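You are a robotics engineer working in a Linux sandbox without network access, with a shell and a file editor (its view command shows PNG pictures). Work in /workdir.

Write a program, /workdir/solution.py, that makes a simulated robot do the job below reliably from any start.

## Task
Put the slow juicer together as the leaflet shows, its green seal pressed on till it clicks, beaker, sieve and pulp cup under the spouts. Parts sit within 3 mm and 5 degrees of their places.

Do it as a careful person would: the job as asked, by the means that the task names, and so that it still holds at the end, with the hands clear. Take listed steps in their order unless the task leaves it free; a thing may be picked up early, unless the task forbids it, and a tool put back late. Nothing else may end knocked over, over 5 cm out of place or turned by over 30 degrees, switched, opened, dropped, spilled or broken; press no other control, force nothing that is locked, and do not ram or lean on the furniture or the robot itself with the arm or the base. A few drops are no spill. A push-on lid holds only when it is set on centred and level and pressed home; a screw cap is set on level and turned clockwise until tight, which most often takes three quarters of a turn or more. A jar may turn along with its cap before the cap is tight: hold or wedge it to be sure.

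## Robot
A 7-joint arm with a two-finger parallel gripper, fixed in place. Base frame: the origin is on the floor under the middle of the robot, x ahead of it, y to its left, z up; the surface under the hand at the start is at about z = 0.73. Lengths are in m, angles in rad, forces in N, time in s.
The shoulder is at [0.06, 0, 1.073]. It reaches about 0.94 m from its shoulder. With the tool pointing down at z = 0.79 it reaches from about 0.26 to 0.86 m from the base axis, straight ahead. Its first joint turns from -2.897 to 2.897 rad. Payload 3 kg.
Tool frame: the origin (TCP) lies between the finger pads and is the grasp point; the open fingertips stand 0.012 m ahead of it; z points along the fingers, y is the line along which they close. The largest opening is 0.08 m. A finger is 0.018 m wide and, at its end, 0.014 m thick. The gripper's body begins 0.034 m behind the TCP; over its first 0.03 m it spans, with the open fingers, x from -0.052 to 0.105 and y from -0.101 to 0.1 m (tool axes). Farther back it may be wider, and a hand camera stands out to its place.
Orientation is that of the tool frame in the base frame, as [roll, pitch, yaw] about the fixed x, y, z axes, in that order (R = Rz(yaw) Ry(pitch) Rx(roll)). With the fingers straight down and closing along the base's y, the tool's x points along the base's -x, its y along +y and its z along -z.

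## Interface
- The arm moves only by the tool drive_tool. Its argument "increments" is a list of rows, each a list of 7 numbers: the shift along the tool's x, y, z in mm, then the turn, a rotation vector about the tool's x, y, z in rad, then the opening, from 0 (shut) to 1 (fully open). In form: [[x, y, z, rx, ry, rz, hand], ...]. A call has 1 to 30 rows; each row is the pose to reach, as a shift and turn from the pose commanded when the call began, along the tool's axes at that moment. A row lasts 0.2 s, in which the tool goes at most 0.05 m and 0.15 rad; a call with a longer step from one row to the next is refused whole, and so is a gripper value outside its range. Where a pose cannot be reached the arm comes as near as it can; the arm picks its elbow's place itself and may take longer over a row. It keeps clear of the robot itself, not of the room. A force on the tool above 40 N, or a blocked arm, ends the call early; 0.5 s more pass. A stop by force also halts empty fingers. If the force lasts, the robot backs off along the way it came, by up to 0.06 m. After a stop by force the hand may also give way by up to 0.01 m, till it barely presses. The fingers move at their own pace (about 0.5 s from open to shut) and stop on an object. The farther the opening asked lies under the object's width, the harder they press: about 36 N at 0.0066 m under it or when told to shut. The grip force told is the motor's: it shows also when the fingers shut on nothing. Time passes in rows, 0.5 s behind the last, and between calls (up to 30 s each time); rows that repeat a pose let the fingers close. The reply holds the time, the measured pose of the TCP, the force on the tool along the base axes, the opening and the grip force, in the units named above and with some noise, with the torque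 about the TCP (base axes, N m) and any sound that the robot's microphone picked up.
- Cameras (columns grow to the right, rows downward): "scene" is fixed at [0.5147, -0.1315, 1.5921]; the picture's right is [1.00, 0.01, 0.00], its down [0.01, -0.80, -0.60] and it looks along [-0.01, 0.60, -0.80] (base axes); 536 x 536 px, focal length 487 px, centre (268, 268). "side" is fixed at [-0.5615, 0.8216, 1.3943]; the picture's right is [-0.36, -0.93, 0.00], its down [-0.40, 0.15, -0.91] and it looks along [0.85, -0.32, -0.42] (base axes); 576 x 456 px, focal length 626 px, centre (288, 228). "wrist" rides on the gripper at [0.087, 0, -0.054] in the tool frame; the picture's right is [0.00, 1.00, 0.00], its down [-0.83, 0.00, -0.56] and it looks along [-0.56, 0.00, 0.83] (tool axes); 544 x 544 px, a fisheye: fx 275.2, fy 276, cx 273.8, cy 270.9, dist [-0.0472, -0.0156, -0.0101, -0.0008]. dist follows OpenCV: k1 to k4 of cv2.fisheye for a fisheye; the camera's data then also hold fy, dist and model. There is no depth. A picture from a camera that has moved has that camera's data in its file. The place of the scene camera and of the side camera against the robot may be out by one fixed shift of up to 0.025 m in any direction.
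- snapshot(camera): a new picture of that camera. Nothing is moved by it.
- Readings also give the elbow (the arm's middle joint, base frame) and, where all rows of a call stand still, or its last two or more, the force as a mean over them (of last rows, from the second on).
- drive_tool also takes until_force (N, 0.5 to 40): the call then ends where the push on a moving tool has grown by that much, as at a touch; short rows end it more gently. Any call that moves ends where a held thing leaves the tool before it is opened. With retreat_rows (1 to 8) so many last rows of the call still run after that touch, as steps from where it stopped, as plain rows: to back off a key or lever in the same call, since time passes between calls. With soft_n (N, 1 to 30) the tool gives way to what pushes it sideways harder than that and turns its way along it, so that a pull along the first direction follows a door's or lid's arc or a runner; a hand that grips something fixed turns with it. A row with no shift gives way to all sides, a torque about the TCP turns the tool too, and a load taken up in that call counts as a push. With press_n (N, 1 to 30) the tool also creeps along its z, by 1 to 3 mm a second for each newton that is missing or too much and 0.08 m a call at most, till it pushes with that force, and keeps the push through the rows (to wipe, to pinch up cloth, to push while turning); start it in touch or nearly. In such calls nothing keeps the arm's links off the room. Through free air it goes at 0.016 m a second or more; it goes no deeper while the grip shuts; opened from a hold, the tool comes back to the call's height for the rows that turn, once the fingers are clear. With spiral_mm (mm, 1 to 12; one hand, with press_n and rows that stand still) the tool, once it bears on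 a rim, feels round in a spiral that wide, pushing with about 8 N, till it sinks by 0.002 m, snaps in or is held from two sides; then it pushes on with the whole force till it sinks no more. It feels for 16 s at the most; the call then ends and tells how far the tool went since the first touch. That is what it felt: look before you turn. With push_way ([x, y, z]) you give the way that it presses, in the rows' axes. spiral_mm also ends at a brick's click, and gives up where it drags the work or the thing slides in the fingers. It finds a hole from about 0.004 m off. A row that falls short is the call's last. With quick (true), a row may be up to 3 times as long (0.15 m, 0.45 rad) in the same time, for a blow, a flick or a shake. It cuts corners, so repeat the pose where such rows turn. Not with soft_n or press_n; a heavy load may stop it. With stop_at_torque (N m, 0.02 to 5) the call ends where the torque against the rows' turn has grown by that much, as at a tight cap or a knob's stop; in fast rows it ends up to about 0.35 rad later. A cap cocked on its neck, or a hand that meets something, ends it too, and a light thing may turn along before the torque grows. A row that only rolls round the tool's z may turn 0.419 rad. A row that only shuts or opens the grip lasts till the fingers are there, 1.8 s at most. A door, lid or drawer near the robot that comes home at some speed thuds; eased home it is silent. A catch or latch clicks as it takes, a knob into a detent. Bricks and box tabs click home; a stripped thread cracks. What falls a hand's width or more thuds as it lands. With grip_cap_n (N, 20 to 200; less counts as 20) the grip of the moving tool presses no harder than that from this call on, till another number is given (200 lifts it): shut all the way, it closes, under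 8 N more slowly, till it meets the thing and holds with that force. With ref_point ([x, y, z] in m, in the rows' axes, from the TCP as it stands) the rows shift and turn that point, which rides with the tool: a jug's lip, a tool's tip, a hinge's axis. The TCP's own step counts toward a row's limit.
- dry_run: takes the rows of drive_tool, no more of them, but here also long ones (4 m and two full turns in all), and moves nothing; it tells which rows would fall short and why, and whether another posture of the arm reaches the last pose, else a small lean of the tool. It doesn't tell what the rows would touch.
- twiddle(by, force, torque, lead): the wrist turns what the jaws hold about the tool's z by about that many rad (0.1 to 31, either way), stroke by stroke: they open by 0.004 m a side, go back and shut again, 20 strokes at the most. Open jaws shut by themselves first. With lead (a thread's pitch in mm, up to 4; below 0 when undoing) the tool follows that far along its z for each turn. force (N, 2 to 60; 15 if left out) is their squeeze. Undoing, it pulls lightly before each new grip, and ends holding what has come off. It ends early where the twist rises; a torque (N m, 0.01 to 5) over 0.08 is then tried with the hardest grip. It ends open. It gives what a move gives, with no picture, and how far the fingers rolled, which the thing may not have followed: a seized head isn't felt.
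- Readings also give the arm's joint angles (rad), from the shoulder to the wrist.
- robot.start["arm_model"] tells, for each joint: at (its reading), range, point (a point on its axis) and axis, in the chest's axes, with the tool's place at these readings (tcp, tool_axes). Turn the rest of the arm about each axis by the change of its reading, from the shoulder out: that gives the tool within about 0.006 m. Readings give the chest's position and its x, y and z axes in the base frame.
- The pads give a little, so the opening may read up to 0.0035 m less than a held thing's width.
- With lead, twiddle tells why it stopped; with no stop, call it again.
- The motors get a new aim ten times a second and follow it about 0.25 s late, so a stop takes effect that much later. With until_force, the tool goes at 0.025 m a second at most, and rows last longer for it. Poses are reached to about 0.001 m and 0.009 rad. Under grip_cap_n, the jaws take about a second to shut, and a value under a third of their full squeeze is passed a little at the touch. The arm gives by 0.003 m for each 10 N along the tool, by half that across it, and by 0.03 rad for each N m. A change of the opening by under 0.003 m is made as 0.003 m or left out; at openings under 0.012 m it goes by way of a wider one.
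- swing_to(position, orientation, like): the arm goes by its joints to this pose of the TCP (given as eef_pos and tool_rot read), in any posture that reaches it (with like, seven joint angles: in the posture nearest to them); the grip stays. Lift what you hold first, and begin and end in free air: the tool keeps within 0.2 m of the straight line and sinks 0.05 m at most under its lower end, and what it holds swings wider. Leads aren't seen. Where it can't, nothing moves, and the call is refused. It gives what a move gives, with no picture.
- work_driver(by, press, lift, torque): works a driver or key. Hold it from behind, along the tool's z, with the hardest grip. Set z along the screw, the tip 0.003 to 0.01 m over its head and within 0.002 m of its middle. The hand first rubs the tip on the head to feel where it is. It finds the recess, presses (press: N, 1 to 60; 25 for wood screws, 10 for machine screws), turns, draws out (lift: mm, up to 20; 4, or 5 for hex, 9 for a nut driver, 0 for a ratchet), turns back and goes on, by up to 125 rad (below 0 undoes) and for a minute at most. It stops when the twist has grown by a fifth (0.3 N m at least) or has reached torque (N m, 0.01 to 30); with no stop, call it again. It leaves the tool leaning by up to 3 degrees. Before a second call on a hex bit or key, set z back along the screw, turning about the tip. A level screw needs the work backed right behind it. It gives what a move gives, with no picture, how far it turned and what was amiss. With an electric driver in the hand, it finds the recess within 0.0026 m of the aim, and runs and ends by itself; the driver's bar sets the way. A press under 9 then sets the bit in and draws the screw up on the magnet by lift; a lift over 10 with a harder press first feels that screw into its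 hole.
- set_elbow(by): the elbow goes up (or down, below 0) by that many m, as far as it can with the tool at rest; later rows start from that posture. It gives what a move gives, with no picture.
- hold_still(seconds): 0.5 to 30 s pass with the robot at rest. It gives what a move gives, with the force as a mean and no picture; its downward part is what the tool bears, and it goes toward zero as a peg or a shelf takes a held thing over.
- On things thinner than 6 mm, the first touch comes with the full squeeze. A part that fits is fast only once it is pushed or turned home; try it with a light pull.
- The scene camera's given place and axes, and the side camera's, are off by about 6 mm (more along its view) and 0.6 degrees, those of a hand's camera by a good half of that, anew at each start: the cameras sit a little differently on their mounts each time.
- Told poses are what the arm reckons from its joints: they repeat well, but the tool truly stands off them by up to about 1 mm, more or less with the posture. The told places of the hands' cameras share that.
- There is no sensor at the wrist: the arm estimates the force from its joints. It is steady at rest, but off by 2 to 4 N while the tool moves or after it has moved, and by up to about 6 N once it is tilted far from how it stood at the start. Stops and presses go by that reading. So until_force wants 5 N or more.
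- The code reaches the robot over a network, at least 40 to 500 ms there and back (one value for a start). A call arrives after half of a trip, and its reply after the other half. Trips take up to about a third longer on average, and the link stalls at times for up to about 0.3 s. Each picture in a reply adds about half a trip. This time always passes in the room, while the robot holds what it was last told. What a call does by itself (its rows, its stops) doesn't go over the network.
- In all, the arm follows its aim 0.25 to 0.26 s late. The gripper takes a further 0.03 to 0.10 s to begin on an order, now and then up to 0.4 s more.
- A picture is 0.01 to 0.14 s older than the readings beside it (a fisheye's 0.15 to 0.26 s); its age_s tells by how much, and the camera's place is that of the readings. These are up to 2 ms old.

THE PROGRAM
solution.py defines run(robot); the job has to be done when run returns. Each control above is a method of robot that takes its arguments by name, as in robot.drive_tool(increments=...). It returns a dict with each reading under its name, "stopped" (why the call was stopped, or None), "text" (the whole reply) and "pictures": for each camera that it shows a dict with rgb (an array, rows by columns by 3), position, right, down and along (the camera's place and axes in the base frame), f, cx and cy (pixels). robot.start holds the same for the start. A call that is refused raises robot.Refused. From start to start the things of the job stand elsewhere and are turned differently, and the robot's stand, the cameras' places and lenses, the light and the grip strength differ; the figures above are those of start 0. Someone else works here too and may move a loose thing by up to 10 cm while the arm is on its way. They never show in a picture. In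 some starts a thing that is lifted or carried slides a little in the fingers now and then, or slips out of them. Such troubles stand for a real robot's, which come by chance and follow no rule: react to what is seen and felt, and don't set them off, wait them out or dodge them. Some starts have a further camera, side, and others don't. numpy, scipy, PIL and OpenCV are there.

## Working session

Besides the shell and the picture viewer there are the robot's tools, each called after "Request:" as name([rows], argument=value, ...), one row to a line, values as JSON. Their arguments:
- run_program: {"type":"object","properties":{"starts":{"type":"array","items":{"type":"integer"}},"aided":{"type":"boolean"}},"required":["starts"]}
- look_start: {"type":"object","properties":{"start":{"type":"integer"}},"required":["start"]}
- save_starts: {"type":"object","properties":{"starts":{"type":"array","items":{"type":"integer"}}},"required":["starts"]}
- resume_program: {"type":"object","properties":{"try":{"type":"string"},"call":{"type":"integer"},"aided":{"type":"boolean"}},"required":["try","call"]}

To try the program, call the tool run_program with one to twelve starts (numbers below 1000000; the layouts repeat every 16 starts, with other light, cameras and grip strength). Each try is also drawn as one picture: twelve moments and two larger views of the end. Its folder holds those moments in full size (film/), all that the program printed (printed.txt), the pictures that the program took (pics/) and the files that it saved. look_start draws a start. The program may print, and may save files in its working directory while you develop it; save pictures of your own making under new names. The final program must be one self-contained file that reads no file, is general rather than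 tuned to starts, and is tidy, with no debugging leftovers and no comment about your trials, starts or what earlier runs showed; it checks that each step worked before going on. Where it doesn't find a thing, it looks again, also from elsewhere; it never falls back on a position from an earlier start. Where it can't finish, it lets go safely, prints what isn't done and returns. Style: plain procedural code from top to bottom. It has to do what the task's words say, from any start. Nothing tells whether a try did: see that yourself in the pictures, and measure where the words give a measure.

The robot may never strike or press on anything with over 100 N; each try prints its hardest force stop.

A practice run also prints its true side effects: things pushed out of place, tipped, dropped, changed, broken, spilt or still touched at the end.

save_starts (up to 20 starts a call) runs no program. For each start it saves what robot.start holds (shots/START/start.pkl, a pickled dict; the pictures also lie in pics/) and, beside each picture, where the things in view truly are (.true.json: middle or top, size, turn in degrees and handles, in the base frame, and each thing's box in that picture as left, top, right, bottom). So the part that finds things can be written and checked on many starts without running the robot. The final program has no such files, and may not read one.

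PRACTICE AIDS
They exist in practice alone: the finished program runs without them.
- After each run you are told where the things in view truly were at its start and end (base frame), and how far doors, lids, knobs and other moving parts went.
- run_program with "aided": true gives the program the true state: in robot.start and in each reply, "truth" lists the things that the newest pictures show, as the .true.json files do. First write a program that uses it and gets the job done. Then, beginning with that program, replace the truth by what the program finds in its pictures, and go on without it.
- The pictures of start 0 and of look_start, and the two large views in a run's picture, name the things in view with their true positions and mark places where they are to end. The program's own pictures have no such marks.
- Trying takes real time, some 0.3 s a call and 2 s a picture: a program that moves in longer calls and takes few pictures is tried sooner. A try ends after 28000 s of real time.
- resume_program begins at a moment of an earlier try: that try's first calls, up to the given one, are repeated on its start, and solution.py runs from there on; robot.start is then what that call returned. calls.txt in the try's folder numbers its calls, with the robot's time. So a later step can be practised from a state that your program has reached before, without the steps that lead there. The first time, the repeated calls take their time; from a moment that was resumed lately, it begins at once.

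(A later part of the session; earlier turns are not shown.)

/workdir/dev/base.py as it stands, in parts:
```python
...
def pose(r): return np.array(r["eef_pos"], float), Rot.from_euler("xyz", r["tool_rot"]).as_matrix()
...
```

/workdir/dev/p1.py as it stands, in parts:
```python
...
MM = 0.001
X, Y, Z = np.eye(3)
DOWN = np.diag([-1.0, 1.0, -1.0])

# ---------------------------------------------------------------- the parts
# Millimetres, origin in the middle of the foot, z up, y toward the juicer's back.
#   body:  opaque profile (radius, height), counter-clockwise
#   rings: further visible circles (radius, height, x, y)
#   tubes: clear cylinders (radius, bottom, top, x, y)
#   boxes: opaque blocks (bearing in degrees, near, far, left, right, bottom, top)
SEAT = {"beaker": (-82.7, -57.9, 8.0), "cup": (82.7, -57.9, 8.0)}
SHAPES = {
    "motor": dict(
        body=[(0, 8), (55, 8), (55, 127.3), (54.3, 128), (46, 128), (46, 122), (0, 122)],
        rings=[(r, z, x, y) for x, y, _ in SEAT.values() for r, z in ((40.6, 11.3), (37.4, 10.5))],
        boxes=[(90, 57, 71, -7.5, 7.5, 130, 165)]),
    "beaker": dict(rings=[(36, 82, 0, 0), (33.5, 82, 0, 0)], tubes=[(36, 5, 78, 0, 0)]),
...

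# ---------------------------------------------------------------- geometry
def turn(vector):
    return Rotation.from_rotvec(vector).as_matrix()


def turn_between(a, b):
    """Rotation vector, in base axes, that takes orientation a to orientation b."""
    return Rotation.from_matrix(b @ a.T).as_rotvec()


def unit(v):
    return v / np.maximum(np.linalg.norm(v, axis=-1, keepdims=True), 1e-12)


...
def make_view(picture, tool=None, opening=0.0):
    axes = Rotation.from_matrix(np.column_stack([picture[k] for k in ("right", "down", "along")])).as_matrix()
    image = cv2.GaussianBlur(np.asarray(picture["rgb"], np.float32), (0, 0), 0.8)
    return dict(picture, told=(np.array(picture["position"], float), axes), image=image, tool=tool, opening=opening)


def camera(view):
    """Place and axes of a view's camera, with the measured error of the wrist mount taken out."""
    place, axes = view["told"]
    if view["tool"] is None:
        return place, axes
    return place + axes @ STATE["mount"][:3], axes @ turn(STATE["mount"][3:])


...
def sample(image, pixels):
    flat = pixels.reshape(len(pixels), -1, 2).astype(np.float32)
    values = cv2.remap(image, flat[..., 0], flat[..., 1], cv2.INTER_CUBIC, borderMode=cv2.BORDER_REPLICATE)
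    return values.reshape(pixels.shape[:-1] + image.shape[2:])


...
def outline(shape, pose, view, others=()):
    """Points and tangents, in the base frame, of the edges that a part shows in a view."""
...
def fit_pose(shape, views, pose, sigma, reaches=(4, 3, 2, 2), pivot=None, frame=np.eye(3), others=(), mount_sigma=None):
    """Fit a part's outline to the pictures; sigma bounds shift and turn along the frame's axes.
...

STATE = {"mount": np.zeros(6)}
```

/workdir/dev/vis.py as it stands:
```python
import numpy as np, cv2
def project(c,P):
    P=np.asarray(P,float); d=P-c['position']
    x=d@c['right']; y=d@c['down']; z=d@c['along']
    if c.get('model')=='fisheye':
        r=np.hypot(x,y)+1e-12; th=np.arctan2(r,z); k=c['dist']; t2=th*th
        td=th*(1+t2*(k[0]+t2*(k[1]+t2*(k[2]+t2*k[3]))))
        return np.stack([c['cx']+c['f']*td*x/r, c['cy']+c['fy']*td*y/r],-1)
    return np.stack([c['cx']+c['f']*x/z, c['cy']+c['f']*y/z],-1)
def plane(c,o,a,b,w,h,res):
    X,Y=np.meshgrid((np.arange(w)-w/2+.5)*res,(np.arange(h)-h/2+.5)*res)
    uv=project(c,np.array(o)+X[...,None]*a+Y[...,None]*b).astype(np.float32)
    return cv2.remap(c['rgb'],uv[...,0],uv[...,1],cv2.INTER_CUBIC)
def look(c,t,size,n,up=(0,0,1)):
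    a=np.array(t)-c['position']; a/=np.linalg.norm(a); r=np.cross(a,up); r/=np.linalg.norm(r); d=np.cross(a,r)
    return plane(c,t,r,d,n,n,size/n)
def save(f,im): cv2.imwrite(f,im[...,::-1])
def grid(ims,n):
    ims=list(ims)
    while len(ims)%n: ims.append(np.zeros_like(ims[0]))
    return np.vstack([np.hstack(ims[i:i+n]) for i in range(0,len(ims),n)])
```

View /tmp/a.png

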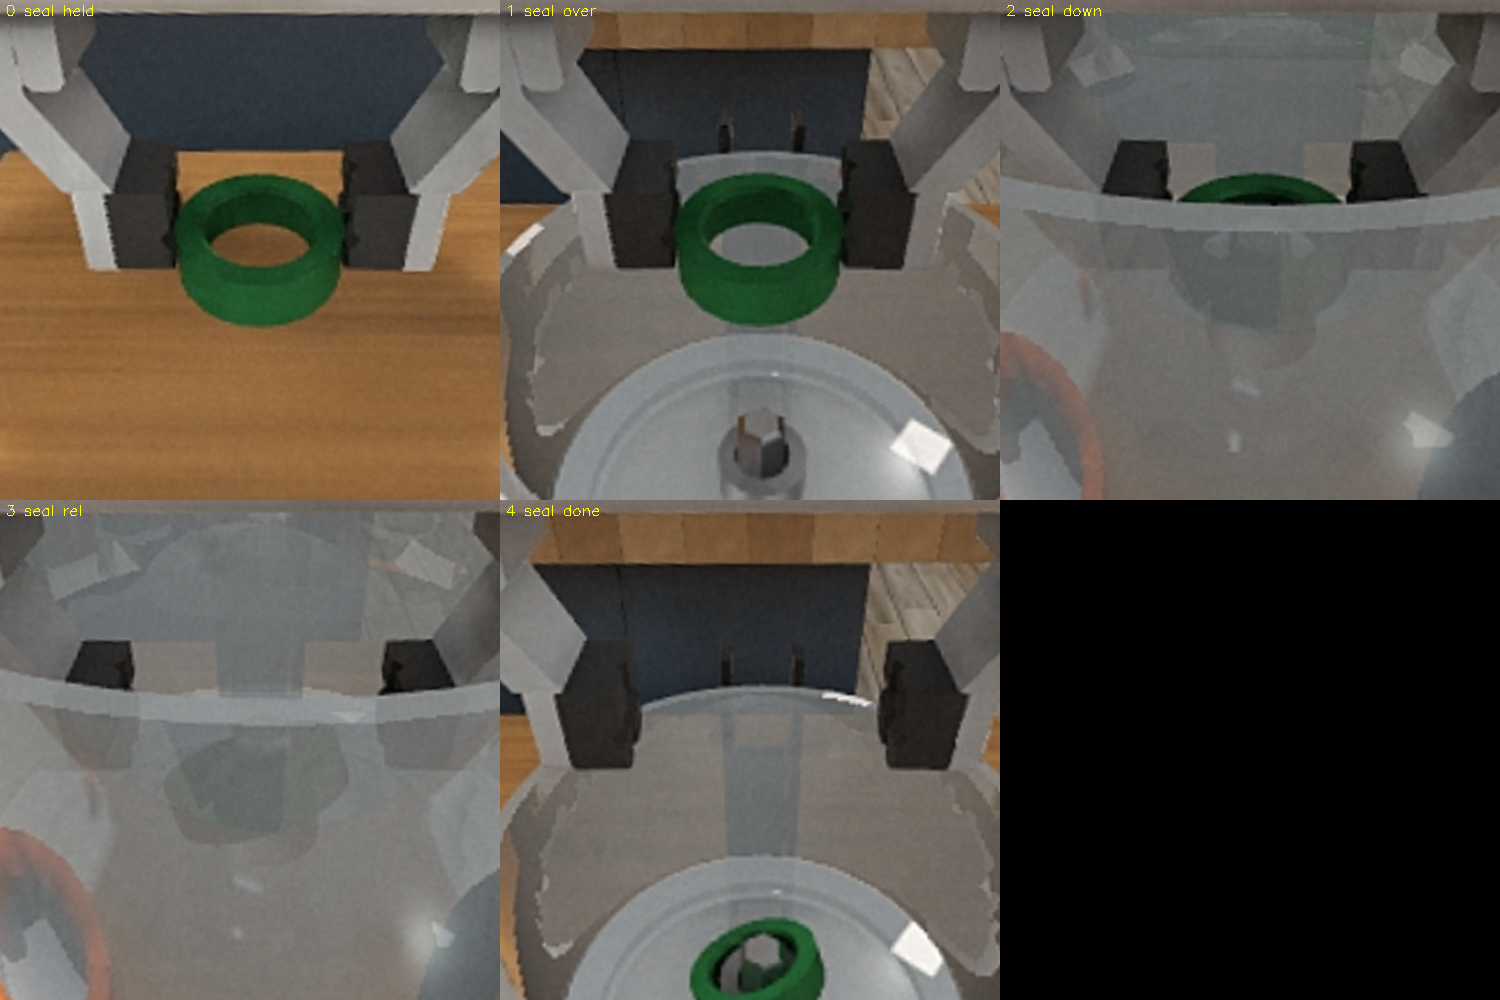

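```bash
cd /workdir; cat runs/005_start14/solution.py | sed -n '/^def run/,$p' | head -50; python3 - <<'E'
import pickle,json
s=pickle.load(open('shots/0/start.pkl','rb'))
print(s.keys()); print(s['pictures']['wrist']['position'],s['pictures']['wrist']['right'])
for k in range(16):
    s=pickle.load(open(f'shots/{k}/start.pkl','rb')); print(k,s['eef_pos'],s['tool_rot'],s['grip_width'],list(s['pictures']))
t=json.load(open('shots/0/pics/000_scene.true.json'))
for x in (t if isinstance(t,list) else t['things']):
    if 'stopper' in x['name'] or 'seal' in x['name']: print(x)
E
```

```text
def run(robot):
    init(robot)
    T = {t['name']: t for t in robot.start['truth']}
    pics=[]
    names=['juicer motor','juicer bowl','spout stopper','wiper frame','juicer strainer','green seal','juice beaker','froth sieve','fruit pusher','pulp cup','auger','chute lid']
    for n in names:
        t=np.array(T[n]['centre']); az=np.degrees(np.arctan2(t[1],t[0]-.06))
        zmin=0.87
        if n=='juicer motor': t=t+[0.01,0.01,0.03]; zmin=0.93
        if n=='green seal': zmin=0.77
        if n=='spout stopper': zmin=0.79
        if n in('froth sieve','fruit pusher','pulp cup','auger','wiper frame','juicer bowl'): zmin=0.845
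        V=[(az-90,0),(az,0),(az+90,0),(az+180,0),(az+90,-30),(az+90,25),(az,-30)]
        if n=='spout stopper': V=[(az-90,0),(az,0),(az+90,0)]
        if n=='green seal': V=[(az-90,0),(az,0),(az+90,0),(az+90,25),(az,-30)]
        for yaw,tilt in V:
            p,R=view(robot,t,yaw,tilt,0.13,zmin+(0.02 if tilt else 0))
            h=max(0.96,p[2],S['p'][2])
            way=[([*S['p'][:2],h],S['R'])]
            cur=np.degrees(np.arctan2(-S['R'][1,0],-S['R'][0,0])); cur=(cur-az+135)%360-135+az
            if abs(cur-yaw)>150: way.append(([*(S['p'][:2]+p[:2])/2,h],rz(np.radians((cur+yaw)/2))@DOWN))
            r=go(robot,way+[([*p[:2],h],R)],settle=0)
            e=np.linalg.norm(pose(r)[0]-S['p'])
            if e>0.004 or r['stopped']:
                print(n,yaw,tilt,r['text']); S['p'],S['R']=pose(r); continue
            r=go(robot,[(p,R)],settle=2)
            e=np.linalg.norm(pose(r)[0]-S['p'])
            if e>0.004 or r['stopped']:
                print(n,yaw,tilt,r['text']); S['p'],S['R']=pose(r)
            c=robot.snapshot(camera='wrist')['pictures']['wrist']; c['name']=n; c['tool']=pose(r); c['view']=(yaw,tilt); c['t']=t
            pics.append(c)
    pickle.dump((pics,T),open('parts.pkl','wb'))
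dict_keys(['stopped', 'text', 'time', 'eef_pos', 'tool_rot', 'contact_force', 'torque', 'grip_width', 'grip_force', 'joint angles', 'elbow', 'chest position', 'chest axes', 'pictures', 'arm_model'])
[0.1191 0.4644 1.1026] [-5.0e-04  1.0e+00  1.1e-03]
0 [0.2068, 0.465, 1.0495] [3.141, 0.0, -3.141] 0.08 ['scene', 'wrist', 'side']
1 [0.3652, 0.4247, 1.0479] [3.141, 0.0, -3.142] 0.0801 ['scene', 'wrist', 'side']
2 [0.1322, 0.3569, 1.0512] [-3.14, -0.002, -3.141] 0.08 ['scene', 'wrist', 'side']
3 [0.2296, 0.4124, 1.0588] [-3.138, 0.002, -3.14] 0.08 ['scene', 'wrist', 'side']
4 [0.3609, 0.159, 1.0827] [-3.141, 0.0, -3.141] 0.08 ['scene', 'wrist', 'side']
5 [0.4196, 0.2438, 1.0299] [3.14, 0.0, -3.14] 0.0801 ['scene', 'wrist', 'side']
6 [0.2886, 0.4659, 1.0771] [-3.141, 0.0, -3.141] 0.0799 ['scene', 'wrist', 'side']
7 [0.4603, -0.1044, 1.1059] [3.141, 0.002, 3.138] 0.08 ['scene', 'wrist', 'side']
8 [0.3063, 0.4107, 1.0272] [3.142, 0.0, -3.141] 0.0799 ['scene', 'wrist', 'side']
9 [0.1928, 0.3726, 1.0715] [3.142, 0.0, -3.142] 0.08 ['scene', 'wrist', 'side']
10 [0.3549, 0.4329, 1.0937] [3.141, 0.0, 3.141] 0.0799 ['scene', 'wrist', 'side']
11 [0.537, -0.0752, 1.0561] [-3.141, 0.0, 3.142] 0.0799 ['scene', 'wrist', 'side']
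12 [0.4092, 0.0835, 1.052] [-3.141, -0.002, 3.14] 0.0799 ['scene', 'wrist', 'side']
13 [0.4067, 0.3846, 1.0221] [3.141, 0.0, -3.141] 0.08 ['scene', 'wrist', 'side']
14 [0.3894, 0.1297, 1.0547] [3.141, -0.002, 3.14] 0.0801 ['scene', 'wrist', 'side']
15 [0.419, -0.0532, 1.1128] [3.141, 0.0, -3.141] 0.08 ['scene', 'wrist', 'side']
{'name': 'spout stopper', 'centre': [0.17, 0.372, 0.739], 'size': [0.018, 0.018, 0.022], 'yaw': -41.0, 'tilt': 90, 'foot_top_z': [0.726, 0.751], 'box': [90, 318, 103, 330]}
{'name': 'green seal', 'centre': [0.559, 0.64, 0.734], 'size': [0.034, 0.032, 0.009], 'yaw': -107.0, 'tilt': 0, 'foot_top_z': [0.73, 0.739], 'box': [281, 219, 296, 232]}
```

```bash
cd /workdir; cat > dev/p2.py <<'E'


# ---------------------------------------------------------------- moving the arm
class Setback(Exception):
    """A step went otherwise than planned."""


def hand_axes(heading, lean=0.0):
    """Fingers down and the camera facing the heading; lean tips the fingers that way."""
    return turn(heading * Z) @ turn(-lean * Y) @ DOWN


def bearing(v):
    return np.arctan2(v[1], v[0])


def wrap(angle):
    return (angle + np.pi) % (2 * np.pi) - np.pi


def tipping(a, b):
    """Shortest rotation vector that takes direction a to direction b."""
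    axis = np.cross(a, b)
    return unit(axis) * np.arctan2(np.linalg.norm(axis), a @ b)


def wrist_roll(tool):
    """How far the hand is rolled from the middle of the wrist's range."""
    place, axes = tool
    level = turn(tipping(axes[:, 2], -Z)) @ axes
    return wrap(bearing(-level[:, 0]) - bearing(place) - np.pi / 4)


def as_numbers(tool):
    """Place, tilt and heading of a pose, so that a blend of two never passes the wrist's stop."""
    return np.r_[tool[0], tipping(-Z, tool[1][:, 2]), wrist_roll(tool) + bearing(tool[0]) + np.pi / 4]


def read(reply):
    STATE["tool"] = np.array(reply["eef_pos"], float), Rotation.from_euler("xyz", reply["tool_rot"]).as_matrix()
    STATE["width"] = reply["grip_width"]
    STATE["reply"] = reply
    if reply.get("heard"): print("      heard", reply["heard"], reply["time"])  # DEV
    if "click" in str(reply.get("heard")):
        STATE["clicks"] += 1
    return reply


def send(poses, **options):
    """One call of drive_tool; gives the reason if it ended early."""
    place, axes = STATE["tool"]
    rows = [[*((p - place) @ axes / MM), *(turn_between(axes, a) @ axes), STATE["opening"] / WIDEST] for p, a in poses]
    reply = read(STATE["robot"].drive_tool(increments=np.array(rows).tolist(), **options))
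    if reply["stopped"]: print("      stop", reply["time"], reply["stopped"][:90], reply["eef_pos"], reply["contact_force"])  # DEV
    if reply["stopped"] and "left the tool" in reply["stopped"]:
        STATE["held"] = None
        raise Setback("it slipped from the fingers")
    return reply["stopped"]


def drive(way, step=0.04, rest=1, **options):
    """Drive through the poses of a way; gives the reason if the robot stopped early."""
    rows, start = [], as_numbers(STATE["tool"])
    for end in map(as_numbers, way):
        count = int(max(np.linalg.norm((end - start)[:3]) / step, np.linalg.norm((end - start)[3:]) / 0.1)) + 1
        rows += list(np.linspace(start, end, count + 1)[1:])
        start = end
    poses = [(row[:3], turn(row[3:6]) @ hand_axes(row[6])) for row in rows + rows[-1:] * rest]
    for first in range(0, len(poses), 30):
        stopped = send(poses[first:first + 30], **options)
        if stopped:
            return stopped
        if np.linalg.norm(STATE["tool"][0] - poses[first:first + 30][-1][0]) > 0.008:
            raise Setback("the arm fell short")
    return None


def move(way, within=1.0 * MM, **options):
    """Move through free air and settle at the way's last pose."""
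    for _ in range(4):
        if drive(way, **options):
            raise Setback("the hand met something")
        way = way[-1:]
        place, axes = STATE["tool"]
        if np.linalg.norm(place - way[0][0]) + 0.05 * np.linalg.norm(turn_between(axes, way[0][1])) < within:
            return


def shifted(pose, shift):
    return pose[0] + shift, pose[1]


def at_height(pose, height):
    return shifted(pose, (height - pose[0][2]) * Z)


def feel(shift, force=6, step=2 * MM):
    """Go by a shift until something pushes back; tells whether it did."""
    return bool(drive([shifted(STATE["tool"], shift)], step=step, rest=0, until_force=force))


def set_jaws(opening, force=200):
    STATE["opening"] = min(opening, WIDEST)
    send([STATE["tool"]] * 5, grip_cap_n=force)


def look():
    """A picture of the wrist camera, taken at rest."""
    send([STATE["tool"]] * 2)
    reply = STATE["robot"].snapshot(camera="wrist")
    keep(reply)  # DEV
    return make_view(reply["pictures"]["wrist"], STATE["tool"], STATE["width"])


# ---------------------------------------------------------------- room for the hand
def block_points(low, high):
    ranges = [np.linspace(a, b, int(2 + (b - a) / gap)) for a, b, gap in zip(low, high, (12, 12, 40))]
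    return np.stack(np.meshgrid(*ranges), -1).reshape(-1, 3) * MM


HAND = np.vstack([block_points((-30, -101, -110), (30, 101, -34)), block_points((-52, -45, -110), (-30, 45, -50)),
                  block_points((30, -40, -110), (105, 40, -53))])
FINGER = np.vstack([block_points((-9, 1, -8), (9, 15, 12)), block_points((-10, 12, -30), (10, 27, -22))])


def columns(skip=()):
    """Upright cylinders (x, y, radius, top) that enclose the parts standing about."""
    found = []
    for name, (place, axes) in STATE["parts"].items():
        for radius, top, x, y in SHAPES[name]["bulk"] if name not in skip else ():
            middle = place + axes @ (x, y, 0) * MM
            if axes[2, 2] > 0.9:
                found.append((*middle[:2], radius * MM, place[2] + top * MM))
            else:
                for p in np.linspace(middle, middle + axes[:, 2] * top * MM, 4):
                    found.append((*p[:2], radius * MM, p[2] + radius * MM))
    return np.array(found).reshape(-1, 4)


def gap_to(cylinders, points):
    aside = np.linalg.norm(points[:, None, :2] - cylinders[:, :2], axis=-1) - cylinders[:, 2]
    return np.maximum(aside, points[:, None, 2] - cylinders[:, 3]).min(initial=1.0)


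def clearance(tool, opening, cylinders):
    """Least gap between the hand and the parts, the table and the counter behind the juicer."""
    place, axes = tool
    finger = FINGER + opening / 2 * Y
    body, fingers = place + HAND @ axes.T, place + np.vstack([finger, finger * (1, -1, 1)]) @ axes.T
    gaps = [gap_to(cylinders, np.vstack([body, fingers])), body[:, 2].min() - TABLE - TRAY_RIM]
    if "motor" in STATE["parts"]:
        foot, (_, back, _) = STATE["parts"]["motor"][0], STATE["parts"]["motor"][1].T
        gaps.append(ROOM_BEHIND - ((body - foot) @ back).max())
    return min(gaps)


def strain(tool):
    """Zero for a pose that suits the arm; above one where it is out of range."""
    place, axes = tool
    out = place - SHOULDER
    wrist = out - 0.21 * axes[:, 2] - 0.088 * unit(out - (out @ axes[:, 2]) * axes[:, 2])
    return max(0.0, (np.linalg.norm(wrist) - 0.69) / 0.024, (0.33 - np.hypot(*place[:2])) / 0.06,
               (abs(wrist_roll(tool)) - 2.2) / 0.55)


def tool_cost(tool, opening, cylinders):
    """What speaks against a pose of the hand: little room, a strained arm, a lean."""
    effort = strain(tool)
    if effort > 1:
        return np.inf
    gap = clearance(tool, opening, cylinders)
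    if gap < 2 * MM:
        return np.inf
    return 2 * effort ** 2 + 3 * max(0.0, 1 - gap / 0.02) ** 2 + 3 * np.linalg.norm(tipping(-Z, tool[1][:, 2]))


def cheapest(options):
    """The best of (cost, choice) pairs."""
    cost, choice = min(options, key=lambda option: option[0])
    if np.isinf(cost):
        raise Setback("there is no room for the hand")
    return choice


def safe_height(a, b):
    """Height at which the hand and what it holds pass over all that stands between two places."""
    cylinders, hang = columns(), 0.03
    if STATE["held"]:
        hang = max(hang, STATE["grip"][0][2] + 0.015)
    line = np.linspace(a[:2], b[:2], 30)
    near = np.linalg.norm(line[:, None] - cylinders[:, :2], axis=-1).min(0) < cylinders[:, 2] + 0.13
    return cylinders[near, 3].max(initial=TABLE + 0.10) + hang + 0.015


def within_reach(tool):
    """The pose, drawn toward the robot as far as needed."""
    while strain(tool) > 0.8 and np.hypot(*tool[0][:2]) > 0.7:
        tool = shifted(tool, -0.005 * unit(tool[0] * (1, 1, 0)))
    return tool


def travel(tool, within=1.0 * MM):
    """Go up, across and down to a pose."""
    now = STATE["tool"]
    height = safe_height(now[0], tool[0])
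    way = [at_height(now, max(height, now[0][2])), at_height(tool, max(height, tool[0][2]))]
    move([within_reach(pose) for pose in way] + [tool], within)
E
python3 - <<'E'
import re
s=open('/workdir/dev/p1.py').read()
s=s.replace('''DOWN = np.diag([-1.0, 1.0, -1.0])
''','''DOWN = np.diag([-1.0, 1.0, -1.0])
SHOULDER = np.array([0.06, 0.0, 1.073])
WIDEST = 0.08
TABLE = 0.73
TRAY_FLOOR, TRAY_RIM = 0.004, 0.012
ROOM_BEHIND = 0.32
STATE = {"mount": np.zeros(6), "parts": {}, "held": None, "clicks": 0}
''')
s=s.replace('''

STATE = {"mount": np.zeros(6)}
''','')
bulk={'motor':'[(56, 129, 0, 0), (11, 166, 0, 64), (7, 157, 0, 0), (45, 12, -83, -58), (45, 12, 83, -58)]','beaker':'[(36, 82, 0, 0)]','cup':'[(36, 82, 0, 0)]','sieve':'[(37, 26, 0, 0)]',
'bowl':'[(56, 75, 0, 0), (14, 80, 0, 63), (20, 33, 61, -43), (16, 35, -64, -45)]','stopper':'[(9, 22, 0, 0)]','seal':'[(17, 9, 0, 0)]','frame':'[(52, 56, 0, 0)]','strainer':'[(52, 62, 0, 0)]','auger':'[(30, 45, 0, 0), (15, 75, 0, 0)]','lid':'[(60, 30, 0, 0), (21, 95, 0, -15), (10, 10, 0, 65)]','pusher':'[(22, 78, 0, 0)]'}
s=s.replace('''

# ---------------------------------------------------------------- geometry''','\n'+''.join(f'SHAPES["{k}"]["bulk"] = {v}\n' for k,v in bulk.items())+'''

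# ---------------------------------------------------------------- geometry''')
open('/workdir/dev/p1.py','w').write(s)
E
cat > dev/dbg.py <<'E'


import pickle, os
np.set_printoptions(precision=4, suppress=True, linewidth=200)
NAMES={'motor':'juicer motor','beaker':'juice beaker','cup':'pulp cup','sieve':'froth sieve','bowl':'juicer bowl','stopper':'spout stopper','seal':'green seal','frame':'wiper frame','strainer':'juicer strainer','auger':'auger','lid':'chute lid','pusher':'fruit pusher'}
OFFS={'motor':14.2,'bowl':-4.1,'lid':-5.5}
PICS=[]; TRUTH={}; TAG=['']
def keep(reply):
    c=dict(reply['pictures']['wrist']); c.update(tool=STATE['tool'],width=STATE['width'],name=TAG[0],truth=reply.get('truth'),mount=STATE['mount'].copy(),parts=dict(STATE['parts']),held=STATE['held'],grip=STATE.get('grip'))
    PICS.append(c); note_truth(reply)
def note_truth(reply):
    for t in reply.get('truth') or []: TRUTH[t['name']]=t
def true_pose(n):
    t=TRUTH[NAMES[n]]; R=turn(np.radians(t['yaw'])*Z)
    return np.array([*t['centre'][:2],t['foot_top_z'][0]])+R@Y*OFFS.get(n,0)*MM,R
def show(*names):
    for n in names:
        t=TRUTH.get(NAMES[n]); print('      truth',n,t and (t['centre'],t['yaw'],t['tilt'],t['foot_top_z']))
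def st(label=''):
    r=STATE['reply']; print('  ',label,'t',r['time'],'p',r['eef_pos'],'F',r['contact_force'],'w',r['grip_width'],r['grip_force'])
def pp(pose): return f"{pose[0]*1000} tilt {np.degrees(tipping(Z,pose[1][:,2])[:2]).round(1)} yaw {np.degrees(bearing(pose[1][:,0])):.1f}"
def dump(): pickle.dump(PICS,open('pics.pkl','wb'))
def mark(label):
    print('MARK',label,STATE['reply']['time'])
    pickle.dump(({k:v for k,v in STATE.items() if k not in('robot','reply')},TRUTH),open(f'state_{label}.pkl','wb'))
def restore(robot,blob):
    s,t=pickle.loads(blob); STATE.update(s); TRUTH.update(t); STATE['robot']=robot
E
```

```text
(no output)
```

```bash
cd /workdir; cat > dev/p3.py <<'E'


def find(name):
    STATE["parts"][name] = true_pose(name)


def survey():
    for name in SHAPES:
        if NAMES[name] in TRUTH:
            find(name)
    foot, axes = STATE["parts"]["motor"]
    TAG[0] = "survey"
    for aside in (-0.26, 0, 0.26):
        target = foot + aside * axes[:, 0]
        heading = bearing(target)
        place = target - 0.12 * turn(heading * Z) @ X
        place[:2] *= max(1, 0.36 / np.hypot(*place[:2]))
        travel(at_height((place, hand_axes(heading)), 1.04))
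        look()
    for name in SHAPES:
        find(name)
E
cat > dev/p4.py <<'E'


# ---------------------------------------------------------------- measuring
def compose(outer, inner):
    return outer[0] + outer[1] @ inner[0], outer[1] @ inner[1]


def inverse(pose):
    return -pose[0] @ pose[1], pose[1].T


def view_pose(target, heading, lean, distance):
    axes = hand_axes(heading, lean)
    return target - distance * axes[:, 2], axes


def neighbours(name):
    """The parts that may hide a given one."""
    near = [(SHAPES[other], pose) for other, pose in STATE["parts"].items()
            if other != name and np.linalg.norm(pose[0] - STATE["parts"][name][0]) < 0.2]
    if STATE["held"]:
        near.append((SHAPES[STATE["held"]], compose(STATE["tool"], STATE["grip"])))
    return near


def calibrate():
    """Measure the motor and the wrist camera's mount together, from views all round."""
    foot, axes = STATE["parts"]["motor"]
    views, cylinders = [], columns()
    TAG[0] = "calibrate"  # DEV
    for roll, lean, distance in ((-80, 0, 0.08), (-30, -25, 0.14), (0, 0, 0.08), (45, 20, 0.15), (90, 0, 0.08), (120, -25, 0.14), (170, 0, 0.08)):
        tool = view_pose(foot + 0.125 * Z, bearing(foot) + np.radians(roll), np.radians(lean), distance)
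        if np.isfinite(tool_cost(tool, WIDEST, cylinders)):
            travel(tool)
            views.append(look())
    pose, support = fit_pose(SHAPES["motor"], views, (foot, axes), (0.01, 0.01, 0.0003, 0, 0, 0.1), (12, 9, 6, 4, 3, 2, 2, 2),
                             mount_sigma=(0.005, 0.005, 0.005, 0.01, 0.01, 0.01))
    print("   motor", pp(pose), support, len(views), STATE["mount"] * 1000)  # DEV
    STATE["parts"]["motor"] = pose


def refit(name, views, sigma, reaches=(8, 5, 3, 2, 2)):
    pose, support = fit_pose(SHAPES[name], views, STATE["parts"][name], sigma, reaches, others=neighbours(name))
    STATE["parts"][name] = pose
    print("   fit", name, pp(pose), round(support, 2))  # DEV
    return support


def measure_grip(view):
    """Where the held part really sits in the fingers."""
    name, tool = STATE["held"], STATE["tool"]
    sigma = (0.002, 0.0005, 0.002, 0.02, 0.06, 0.02 if "boxes" in SHAPES[name] else 0)
    pose, support = fit_pose(SHAPES[name], [view], compose(tool, STATE["grip"]), sigma, (6, 4, 3, 2, 2), tool[0], tool[1])
    STATE["grip"] = compose(inverse(tool), pose)
    print("   grip", name, STATE["grip"][0] * 1000, np.degrees(tipping(-Z, STATE["grip"][1][:, 2])), round(support, 2))  # DEV
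    return support


# ---------------------------------------------------------------- taking and placing
# spot: where the TCP goes, in the part's frame; jaws: opening on the way in, opening asked, width held (mm)
GRIPS = {
    "beaker": dict(spot=(0, 0, 78), jaws=(80, 0, 71)),
    "cup": dict(spot=(0, 0, 78), jaws=(80, 0, 71)),
    "sieve": dict(spot=(0, 0, 25), jaws=(80, 0, 73)),
    "bowl": dict(spot=(54.5, 0, 66), jaws=(30, 0, 3)),
    "stopper": dict(spot=(0, 0, 23), jaws=(36, 0, 17)),
    "seal": dict(spot=(0, 0, 18.5), jaws=(46, 32, 32)),
    "frame": dict(spot=(0, 0, 59), jaws=(46, 80, 63)),
    "strainer": dict(spot=(0, 0, 65), jaws=(34, 80, 50)),
    "auger": dict(spot=(0, 0, 74), jaws=(40, 0, 19)),
    "lid": dict(spot=(0, -15, 86), jaws=(64, 0, 41)),
    "pusher": dict(spot=(0, 0, 78), jaws=(64, 0, 43)),
}
HEADINGS = np.radians(np.arange(0, 360, 10))


def grip_pose(name, heading, lean):
    return compose(STATE["parts"][name], (np.array(GRIPS[name]["spot"]) * MM, hand_axes(heading, lean)))


def choose_grip(name):
    cylinders, opening = columns(skip=[name]), max(GRIPS[name]["jaws"][0], GRIPS[name]["jaws"][2]) * MM
    headings = np.radians([90, 270]) if name == "bowl" else HEADINGS
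    back = bearing(STATE["parts"]["motor"][1][:, 1]) - bearing(STATE["parts"][name][1][:, 0])
    return cheapest([(tool_cost(grip_pose(name, heading, lean), opening, cylinders) + 0.1 * abs(wrap(heading - back)), (heading, lean))
                     for heading in headings for lean in np.radians([0, -10, 10, -20, 20])])


def take(name):
    TAG[0] = "take " + name  # DEV
    way_in, asked, width = np.array(GRIPS[name]["jaws"]) * MM
    heading, lean = choose_grip(name)
    STATE["opening"] = WIDEST
    travel(shifted(grip_pose(name, heading, lean), 0.05 * Z))
    views = [look()]
    STATE["opening"] = way_in
    refit(name, views, (0.005, 0.005, 0.0003, 0, 0, 0.1 if "boxes" in SHAPES[name] else 0))
    tool = grip_pose(name, heading, lean)
    move([shifted(tool, 0.025 * Z)], 0.5 * MM)
    if feel(-0.025 * Z, 8, 5 * MM):
        raise Setback("the fingers met something")
    move([tool], 0.4 * MM)
    set_jaws(asked, 30)
    st("gripped " + name)  # DEV
    STATE["held"], STATE["grip"] = name, compose(inverse(STATE["tool"]), STATE["parts"].pop(name))
    move([shifted(STATE["tool"], 0.03 * Z)], 2 * MM, step=0.01)


def tool_for(target):
    return compose(target, inverse(STATE["grip"]))


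def spun(pose, angle):
    return pose[0], pose[1] @ turn(angle * Z)


def choose_spin(name, target, host):
    cylinders, opening = columns(skip=[host]), STATE["width"] + 0.008
    back = bearing(STATE["parts"]["motor"][1][:, 1])
    tools = {spin: tool_for(spun(target, spin)) for spin in ([0] if "boxes" in SHAPES[name] else HEADINGS)}
    return cheapest([(tool_cost(tool, opening, cylinders) + 0.1 * abs(wrap(as_numbers(tool)[6] - back)), spin) for spin, tool in tools.items()])


def home(name):
    host, offset = HOMES[name]
    return compose(STATE["parts"][host], (np.array(offset) * MM, np.eye(3)))


HOMES = {"beaker": ("motor", SEAT["beaker"]), "cup": ("motor", SEAT["cup"]), "sieve": ("beaker", (0, 0, 66)), "bowl": ("motor", (0, 0, 122)),
         "stopper": ("bowl", (-66, -46, 25)), "seal": ("bowl", (0, 0, 10)), "frame": ("bowl", (0, 0, 10)), "strainer": ("bowl", (0, 0, 10)),
         "auger": ("bowl", (0, 0, 10)), "lid": ("bowl", (0, 0, 75)), "pusher": ("lid", (0, -15, 29))}
ENTRY = {"beaker": 5, "cup": 5, "sieve": 18, "bowl": 37, "stopper": 10, "seal": 25, "frame": 66, "strainer": 66, "auger": 66, "lid": 8, "pusher": 67}


def put(name):
    TAG[0] = "put " + name  # DEV
    host = HOMES[name][0]
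    spin = choose_spin(name, home(name), host)
    travel(shifted(tool_for(spun(home(name), spin)), (ENTRY[name] + 15) * MM * Z))
    measure_grip(look())
    tool = tool_for(spun(home(name), spin))
    move([shifted(tool, (ENTRY[name] + 4) * MM * Z)], 0.3 * MM)
    feel(-(ENTRY[name] + 8) * MM * Z, 6, 4 * MM)
    st(f"down {name}: high by {(STATE['tool'][0] - tool[0])[2] * 1000:.1f}")  # DEV
    STATE["parts"][name] = compose(STATE["tool"], STATE["grip"])
    set_jaws(GRIPS[name]["jaws"][0] * MM)
    STATE["held"] = None
    move([shifted(STATE["tool"], 0.04 * Z)], 2 * MM, step=0.01)
    look(); show(name)  # DEV


def begin(robot):
    STATE["robot"] = robot
    read(robot.start)
    STATE["opening"] = min(STATE["width"], WIDEST)
    note_truth(robot.start)  # DEV
E
cat > dev/e.py <<'E'


def run(robot):
    try:
        begin(robot); survey(); calibrate(); show('motor')
        for name in ('beaker','cup','sieve','bowl'):
            take(name); put(name)
        mark('bowl')
    finally:
        dump()
E
cat > mk.sh <<'E'
#!/bin/bash
# mk.sh [state.pkl] : development build
cd /workdir
cat dev/p1.py dev/dbg.py dev/p2.py dev/p3.py dev/p4.py > solution.py
if [ -n "$1" ]; then python3 -c "print('BLOB =',repr(open('$1','rb').read()))" >> solution.py; fi
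cat dev/e.py >> solution.py
python3 -c "import solution"
E
chmod +x mk.sh; ./mk.sh
```

```text
(no output)
```

Request:
run_program(starts=[13], aided=true)

```text
start 13: the program crashed; ended at 88 s after 60 calls; force stops 1, the hardest at 92 N; side effects: sj beaker is still touched; sj motor is still touched; picture: runs/012_start13/film.png
truly, at the start (base frame, m): juicer motor middle [0.427, 0.357, 0.812], turned -45.0 degrees; juicer bowl middle [0.147, 0.486, 0.774], turned -45.0 degrees; wiper frame middle [0.207, 0.606, 0.762], turned -45.0 degrees; juicer strainer middle [0.322, 0.54, 0.765], turned -45.0 degrees; auger middle [0.581, 0.021, 0.771], turned -45.0 degrees; chute lid middle [0.5, 0.123, 0.781], turned -45.0 degrees; fruit pusher middle [0.713, 0.153, 0.773], turned -172.0 degrees; spout stopper middle [0.181, 0.346, 0.745], turned 173.0 degrees; juice beaker middle [0.568, 0.224, 0.775], turned -45.0 degrees; pulp cup middle [0.646, 0.093, 0.775], turned -147.0 degrees; froth sieve middle [0.67, 0.27, 0.747], turned 41.0 degrees; green seal middle [0.346, 0.717, 0.734], turned 33.0 degrees; left draining tray middle [0.224, 0.532, 0.736], turned -45.0 degrees; right draining tray middle [0.603, 0.153, 0.736], turned -45.0 degrees; juicer leaflet middle [0.761, 0.651, 1.033], turned -46.0 degrees
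truly, at the end (base frame, m): juicer motor middle [0.428, 0.356, 0.812], turned -45.0 degrees; juicer bowl middle [0.147, 0.486, 0.774], turned -45.0 degrees; wiper frame middle [0.207, 0.606, 0.762], turned -45.0 degrees; juicer strainer middle [0.322, 0.54, 0.765], turned -45.0 degrees; auger middle [0.581, 0.02, 0.771], turned -45.0 degrees; chute lid middle [0.5, 0.123, 0.781], turned -45.0 degrees; fruit pusher middle [0.713, 0.153, 0.773], turned -172.0 degrees; spout stopper middle [0.181, 0.346, 0.745], turned 173.0 degrees; juice beaker middle [0.338, 0.384, 0.798], turned -46.0 degrees; pulp cup middle [0.646, 0.093, 0.775], turned -147.0 degrees; froth sieve middle [0.67, 0.27, 0.747], turned 41.0 degrees; green seal middle [0.346, 0.717, 0.734], turned 33.0 degrees; left draining tray middle [0.224, 0.532, 0.736], turned -45.0 degrees; right draining tray middle [0.603, 0.153, 0.736], turned -45.0 degrees; lever board middle [0.426, 0.692, 0.604], turned -45.0 degrees
   motor [437.2974 365.312  729.9835] tilt [-0. -0.] yaw -44.5 0.8274616 7 [ 0.3557 -0.1912 -4.1425 -3.5933  4.5349 -0.2568]
      truth motor ([0.427, 0.357, 0.812], -45.0, 0, [0.73, 0.895])
   fit beaker [567.9397 223.1858 733.7719] tilt [-0. -0.] yaw -45.0 0.59
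   gripped beaker t 75.7 p [0.5675, 0.223, 0.8121] F [-0.2, -1.5, -1.3] w 0.0716 31.5
   grip beaker [ 0.2892 -1.0062 78.2817] [ 0.1031  0.1347 -0.    ] 0.65
      stop 87.5 stopped in row 2: the force on the tool passed its limit at 92 N (the readings are from af [0.3367, 0.3834, 0.8346] [0.7, -1.2, 0.1]
Traceback (most recent call last):
  File "solution.py", line 730, in run
    take(name); put(name)
                ~~~^^^^^^
  File "solution.py", line 709, in put
    move([shifted(tool, (ENTRY[name] + 4) * MM * Z)], 0.3 * MM)
    ~~~~^^^^^^^^^^^^^^^^^^^^^^^^^^^^^^^^^^^^^^^^^^^^^^^^^^^^^^^
  File "solution.py", line 421, in move
    raise Setback("the hand met something")
<run_path>.Setback: the hand met something
```

```bash
cd /workdir; python3 - <<'E'
s=open('dev/p2.py').read()
a=s.index('def move(way'); b=s.index('def shifted')
s=s[:a]+'''def move(tool, within=1.0 * MM):
    """Go slowly to a pose near other things and settle there."""
    for _ in range(4):
        if drive([tool], step=0.005, until_force=12):
            raise Setback("the hand met something")
        place, axes = STATE["tool"]
        if np.linalg.norm(place - tool[0]) + 0.05 * np.linalg.norm(turn_between(axes, tool[1])) < within:
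            return


'''+s[b:]
a=s.index('    way = [at_height(now, max')
s=s[:a]+'''    way = [at_height(now, max(height, now[0][2])), at_height(tool, max(height, tool[0][2]))]
    if drive([within_reach(pose) for pose in way], rest=0):
        raise Setback("the hand met something")
    move(tool, within)
'''
open('dev/p2.py','w').write(s)
s=open('dev/p4.py').read()
s=s.replace('move([shifted(tool, 0.025 * Z)], 0.5 * MM)','move(shifted(tool, 0.025 * Z), 0.5 * MM)').replace('''    if feel(-0.025 * Z, 8, 5 * MM):
        raise Setback("the fingers met something")
    move([tool], 0.4 * MM)''','    move(tool, 0.4 * MM)').replace('move([shifted(STATE["tool"], 0.03 * Z)], 2 * MM, step=0.01)','move(shifted(STATE["tool"], 0.03 * Z), 2 * MM)').replace('move([shifted(STATE["tool"], 0.04 * Z)], 2 * MM, step=0.01)','move(shifted(STATE["tool"], 0.04 * Z), 2 * MM)').replace('move([shifted(tool, (ENTRY[name] + 4) * MM * Z)], 0.3 * MM)','move(shifted(tool, (ENTRY[name] + 4) * MM * Z), 0.3 * MM)')
s=s.replace('cylinders, opening = columns(skip=[host]), STATE["width"] + 0.008','cylinders, opening = columns(skip=INSIDE if name in INSIDE else ()), STATE["width"] + 0.008')
s=s.replace('HEADINGS = np','INSIDE = ("motor", "bowl", "seal", "frame", "strainer", "auger")\nHEADINGS = np')
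s=s.replace('columns(skip=INSIDE if name in INSIDE else ())','columns(skip=INSIDE if name in INSIDE[2:] else ())')
open('dev/p4.py','w').write(s)
E
./mk.sh
```

```text
(no output)
```

Request:
run_program(starts=[13], aided=true)

```text
start 13: the program ran to its end; ended at 261 s after 162 calls; force stops 0; side effects: none; picture: runs/013_start13/film.png
truly, at the start (base frame, m): juicer motor middle [0.427, 0.357, 0.812], turned -45.0 degrees; juicer bowl middle [0.147, 0.486, 0.774], turned -45.0 degrees; wiper frame middle [0.207, 0.606, 0.762], turned -45.0 degrees; juicer strainer middle [0.322, 0.54, 0.765], turned -45.0 degrees; auger middle [0.581, 0.021, 0.771], turned -45.0 degrees; chute lid middle [0.5, 0.123, 0.781], turned -45.0 degrees; fruit pusher middle [0.713, 0.153, 0.773], turned -172.0 degrees; spout stopper middle [0.181, 0.346, 0.745], turned 173.0 degrees; juice beaker middle [0.568, 0.224, 0.775], turned -45.0 degrees; pulp cup middle [0.646, 0.093, 0.775], turned -147.0 degrees; froth sieve middle [0.67, 0.27, 0.747], turned 41.0 degrees; green seal middle [0.346, 0.717, 0.734], turned 33.0 degrees; left draining tray middle [0.224, 0.532, 0.736], turned -45.0 degrees; right draining tray middle [0.603, 0.153, 0.736], turned -45.0 degrees; juicer leaflet middle [0.761, 0.651, 1.033], turned -46.0 degrees
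truly, at the end (base frame, m): juicer motor middle [0.427, 0.357, 0.812], turned -45.0 degrees; juicer bowl middle [0.441, 0.368, 0.892], turned -44.0 degrees; wiper frame middle [0.207, 0.606, 0.762], turned -45.0 degrees; juicer strainer middle [0.322, 0.54, 0.765], turned -45.0 degrees; auger middle [0.581, 0.02, 0.771], turned -45.0 degrees; chute lid middle [0.5, 0.123, 0.781], turned -45.0 degrees; fruit pusher middle [0.713, 0.153, 0.773], turned -172.0 degrees; spout stopper middle [0.181, 0.346, 0.745], turned 173.0 degrees; juice beaker middle [0.337, 0.382, 0.779], turned -85.0 degrees; pulp cup middle [0.456, 0.266, 0.779], turned -105.0 degrees; froth sieve middle [0.337, 0.382, 0.817], turned -5.0 degrees; green seal middle [0.346, 0.717, 0.734], turned 33.0 degrees; right draining tray middle [0.603, 0.153, 0.736], turned -45.0 degrees; left draining tray middle [0.224, 0.532, 0.736], turned -45.0 degrees; juicer leaflet middle [0.761, 0.651, 1.033], turned -46.0 degrees
   motor [437.203  365.2907 729.9575] tilt [-0. -0.] yaw -44.8 0.83297753 7 [ 0.8978 -0.0085 -4.1287 -3.0581  1.6926  3.7812]
      truth motor ([0.427, 0.357, 0.812], -45.0, 0, [0.73, 0.895])
   fit beaker [567.8994 223.3634 733.7692] tilt [-0.  0.] yaw -45.0 0.54
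   gripped beaker t 88.6 p [0.5682, 0.2232, 0.812] F [1.8, -0.9, -0.8] w 0.0716 31.1
   grip beaker [-0.0394 -1.0228 78.0852] [ 0.3325  0.2038 -0.    ] 0.73
      stop 110.2 stopped in row 4: the force on the tool changed by as much as was asked; the commanded pos [0.337, 0.382, 0.8158] [0.9, -0.4, 1.6]
   down beaker: high by -0.2 t 110.2 p [0.337, 0.382, 0.8158] F [0.9, -0.4, 1.6] w 0.0716 31.5
      truth beaker ([0.337, 0.382, 0.779], -85.0, 0, [0.738, 0.82])
   fit cup [646.9657  92.8017 733.7959] tilt [-0.  0.] yaw -147.0 0.63
   gripped cup t 139.3 p [0.6472, 0.0928, 0.8125] F [1.0, -0.7, -0.9] w 0.0704 31.0
   grip cup [ 1.7697 -0.2324 78.1573] [ 0.1925  0.2615 -0.    ] 0.79
      stop 160.9 stopped in row 4: the force on the tool changed by as much as was asked; the commanded pos [0.4558, 0.2669, 0.8163] [1.3, -2.5, -0.1]
   down cup: high by 0.2 t 160.9 p [0.4558, 0.2669, 0.8163] F [1.3, -2.5, -0.1] w 0.0704 31.1
      truth cup ([0.456, 0.266, 0.779], -105.0, 0, [0.738, 0.82])
   fit sieve [670.3126 269.3047 733.9263] tilt [ 0. -0.] yaw 41.0 0.76
   gripped sieve t 190.6 p [0.6703, 0.2695, 0.7592] F [0.8, -1.5, -0.7] w 0.0728 31.5
   grip sieve [-0.3598 -0.7497 24.9501] [ 0.3016 -0.0478  0.    ] 0.68
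      stop 209.2 stopped in row 7: the force on the tool changed by as much as was asked; the commanded pos [0.3369, 0.3816, 0.8292] [0.9, -0.9, 0.3]
   down sieve: high by 0.5 t 209.2 p [0.3369, 0.3816, 0.8292] F [0.9, -0.9, 0.3] w 0.0728 30.7
      truth sieve ([0.337, 0.382, 0.817], -5.0, 0, [0.804, 0.83])
   fit bowl [143.5107 481.727  733.8882] tilt [-0.  0.] yaw -45.3 0.53
   gripped bowl t 236.8 p [0.1821, 0.4431, 0.7999] F [0.4, -0.4, -0.5] w 0.0037 30.7
   grip bowl [ 0.1096 53.2926 66.3994] [ 0.4126 -0.353   0.    ] 0.52
      stop 254.9 stopped in row 12: the force on the tool changed by as much as was asked; the commanded po [0.4761, 0.3277, 0.9177] [1.5, -1.1, -1.2]
   down bowl: high by -0.3 t 254.9 p [0.4761, 0.3277, 0.9177] F [1.5, -1.1, -1.2] w 0.0037 31.8
      truth bowl ([0.441, 0.368, 0.892], -44.0, 0, [0.852, 0.932])
MARK bowl 260.7
```

```bash
cd /workdir; cat > dev/tk.py <<'E'
import sys,pickle; sys.path.insert(0,'/workdir/dev')
exec(''.join(open(f'/workdir/dev/{f}.py').read() for f in ('p1','dbg','p2','p3','p4')))
import vis
np.set_printoptions(precision=2,suppress=True,linewidth=200)
U=np.array([1,-1,0])/2**.5; V=np.array([1,1,0])/2**.5
def load(run): return pickle.load(open(f'/workdir/runs/{run}/pics.pkl','rb'))
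def mv(c): return make_view(c,c['tool'],c.get('width',0.08))
def crop(v,t,size,n,draw=(),up=None):
    eye=camera(v)[0]; a=unit(t-eye); r=unit(np.cross(a,up if up is not None else Z if abs(a[2])<.995 else V)); d=np.cross(a,r)
    g=(np.arange(n)-n/2+.5)*size/n; P=t+g[None,:,None]*r+g[:,None,None]*d
    im=sample(np.ascontiguousarray(v['rgb']),project(v,P)).copy()
    for it in draw:
        p=outline(it[0],it[1],v)[0] if isinstance(it,tuple) else it
        q=eye+(p-eye)*(((t-eye)@a)/((p-eye)@a))[:,None]-t
        for x,y in zip(q@r,q@d): cv2.circle(im,(int(round((x/size*n+n/2-.5)*16)),int(round((y/size*n+n/2-.5)*16))),14,(255,0,255),-1,cv2.LINE_AA,4)
    return im
def label(im,s): cv2.putText(im,s,(4,14),0,.45,(0,0,0),3); cv2.putText(im,s,(4,14),0,.45,(255,255,0),1); return im
def sheet(ims,n): vis.save('/tmp/a.png',vis.grid(ims,n))
E
cat > /tmp/c.py <<'E'
exec(open('/workdir/dev/tk.py').read())
P=load('013_start13'); print([(i,c['name']) for i,c in enumerate(P)])
cal=[mv(c) for c in P if c['name']=='calibrate']
p0=(np.array([.437,.367,.73]),turn(-np.pi/4*Z))
for lab,vs in [('all',cal),('vert',cal[0::2]),('lean',cal[1::2])]:
    STATE['mount']=np.zeros(6)
    pose,s=fit_pose(SHAPES['motor'],vs,p0,(0.01, 0.01, 0.0003, 0, 0, 0.1), (12, 9, 6, 4, 3, 2, 2, 2,2,2,2),mount_sigma=(0.005, 0.005, 0.005, 0.01, 0.01, 0.01))
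    print(lab,pp(pose),s,STATE['mount']*1000)
    for v in cal:
        q,s=fit_pose(SHAPES['motor'],[v],pose,(.01,.01,.01,0,0,.1),(3,2,2)); print('    ',(q[0]-pose[0])*1000,round(np.degrees(turn_between(pose[1],q[1])[2]),2),round(s,2))
STATE['mount']=P[-1]['mount']
ims=[]
for i in (10,11,20):
    v=mv(P[i]); p,R=v['tool']; w=v['opening']/2
    pts=np.array([p+R@(x*MM,s*(w+y*MM),z*MM) for s in(1,-1) for x in(-9,9) for y in (0,14) for z in (-8,12)])
    ims.append(crop(v,p,.14,750,[pts],up=-R[:,2]))
ims.append(crop(cal[2],pose[0]+.1*Z,.25,750,[(SHAPES['motor'],P[-1]['parts']['motor'])]))
sheet(ims,2)
E
python3 /tmp/c.py
```

```text
[(0, 'survey'), (1, 'survey'), (2, 'survey'), (3, 'calibrate'), (4, 'calibrate'), (5, 'calibrate'), (6, 'calibrate'), (7, 'calibrate'), (8, 'calibrate'), (9, 'calibrate'), (10, 'take beaker'), (11, 'put beaker'), (12, 'put beaker'), (13, 'take cup'), (14, 'put cup'), (15, 'put cup'), (16, 'take sieve'), (17, 'put sieve'), (18, 'put sieve'), (19, 'take bowl'), (20, 'put bowl'), (21, 'put bowl')]
all [437.2  365.29 729.96] tilt [-0. -0.] yaw -44.8 0.8337743 [ 0.89 -0.01 -4.14 -3.08  1.7   3.77]
     [ 0.15  0.15 -0.03] 0.08 0.79
     [-0.12 -0.   -0.01] -0.0 0.87
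     [-0.02 -0.13  0.11] 0.04 0.89
     [ 0.04  0.25 -0.43] -0.02 0.87
     [ 0.05 -0.09  0.27] 0.11 0.72
     [-0.18 -0.    0.28] -0.08 0.88
     [-0.08 -0.07 -0.23] -0.01 0.78
vert [437.28 365.28 729.99] tilt [-0. -0.] yaw -44.6 0.81402594 [ 0.59 -0.42 -4.26 -5.05  3.46  1.68]
     [ 0.13  0.07 -0.09] 0.03 0.8
     [-0.05  0.12 -0.18] -0.03 0.87
     [-0.05 -0.08  0.06] 0.02 0.9
     [ 0.04  0.45 -0.46] -0.03 0.87
     [ 0.   -0.04  0.21] 0.07 0.76
     [-0.36 -0.05  0.42] -0.16 0.88
     [-0.12 -0.04 -0.18] -0.09 0.77
lean [437.05 365.28 729.97] tilt [0. 0.] yaw -44.9 0.869783 [ 0.99  0.28 -4.13 -1.95  1.31  5.05]
     [0.34 0.2  0.05] 0.11 0.79
     [-0.01  0.02  0.12] 0.01 0.87
     [ 0.07 -0.1   0.21] 0.05 0.89
     [ 0.06  0.14 -0.34] -0.0 0.87
     [ 0.19 -0.14  0.41] 0.12 0.72
     [-0.04 -0.03  0.29] -0.02 0.88
     [ 0.09 -0.11 -0.15] 0.05 0.76
```

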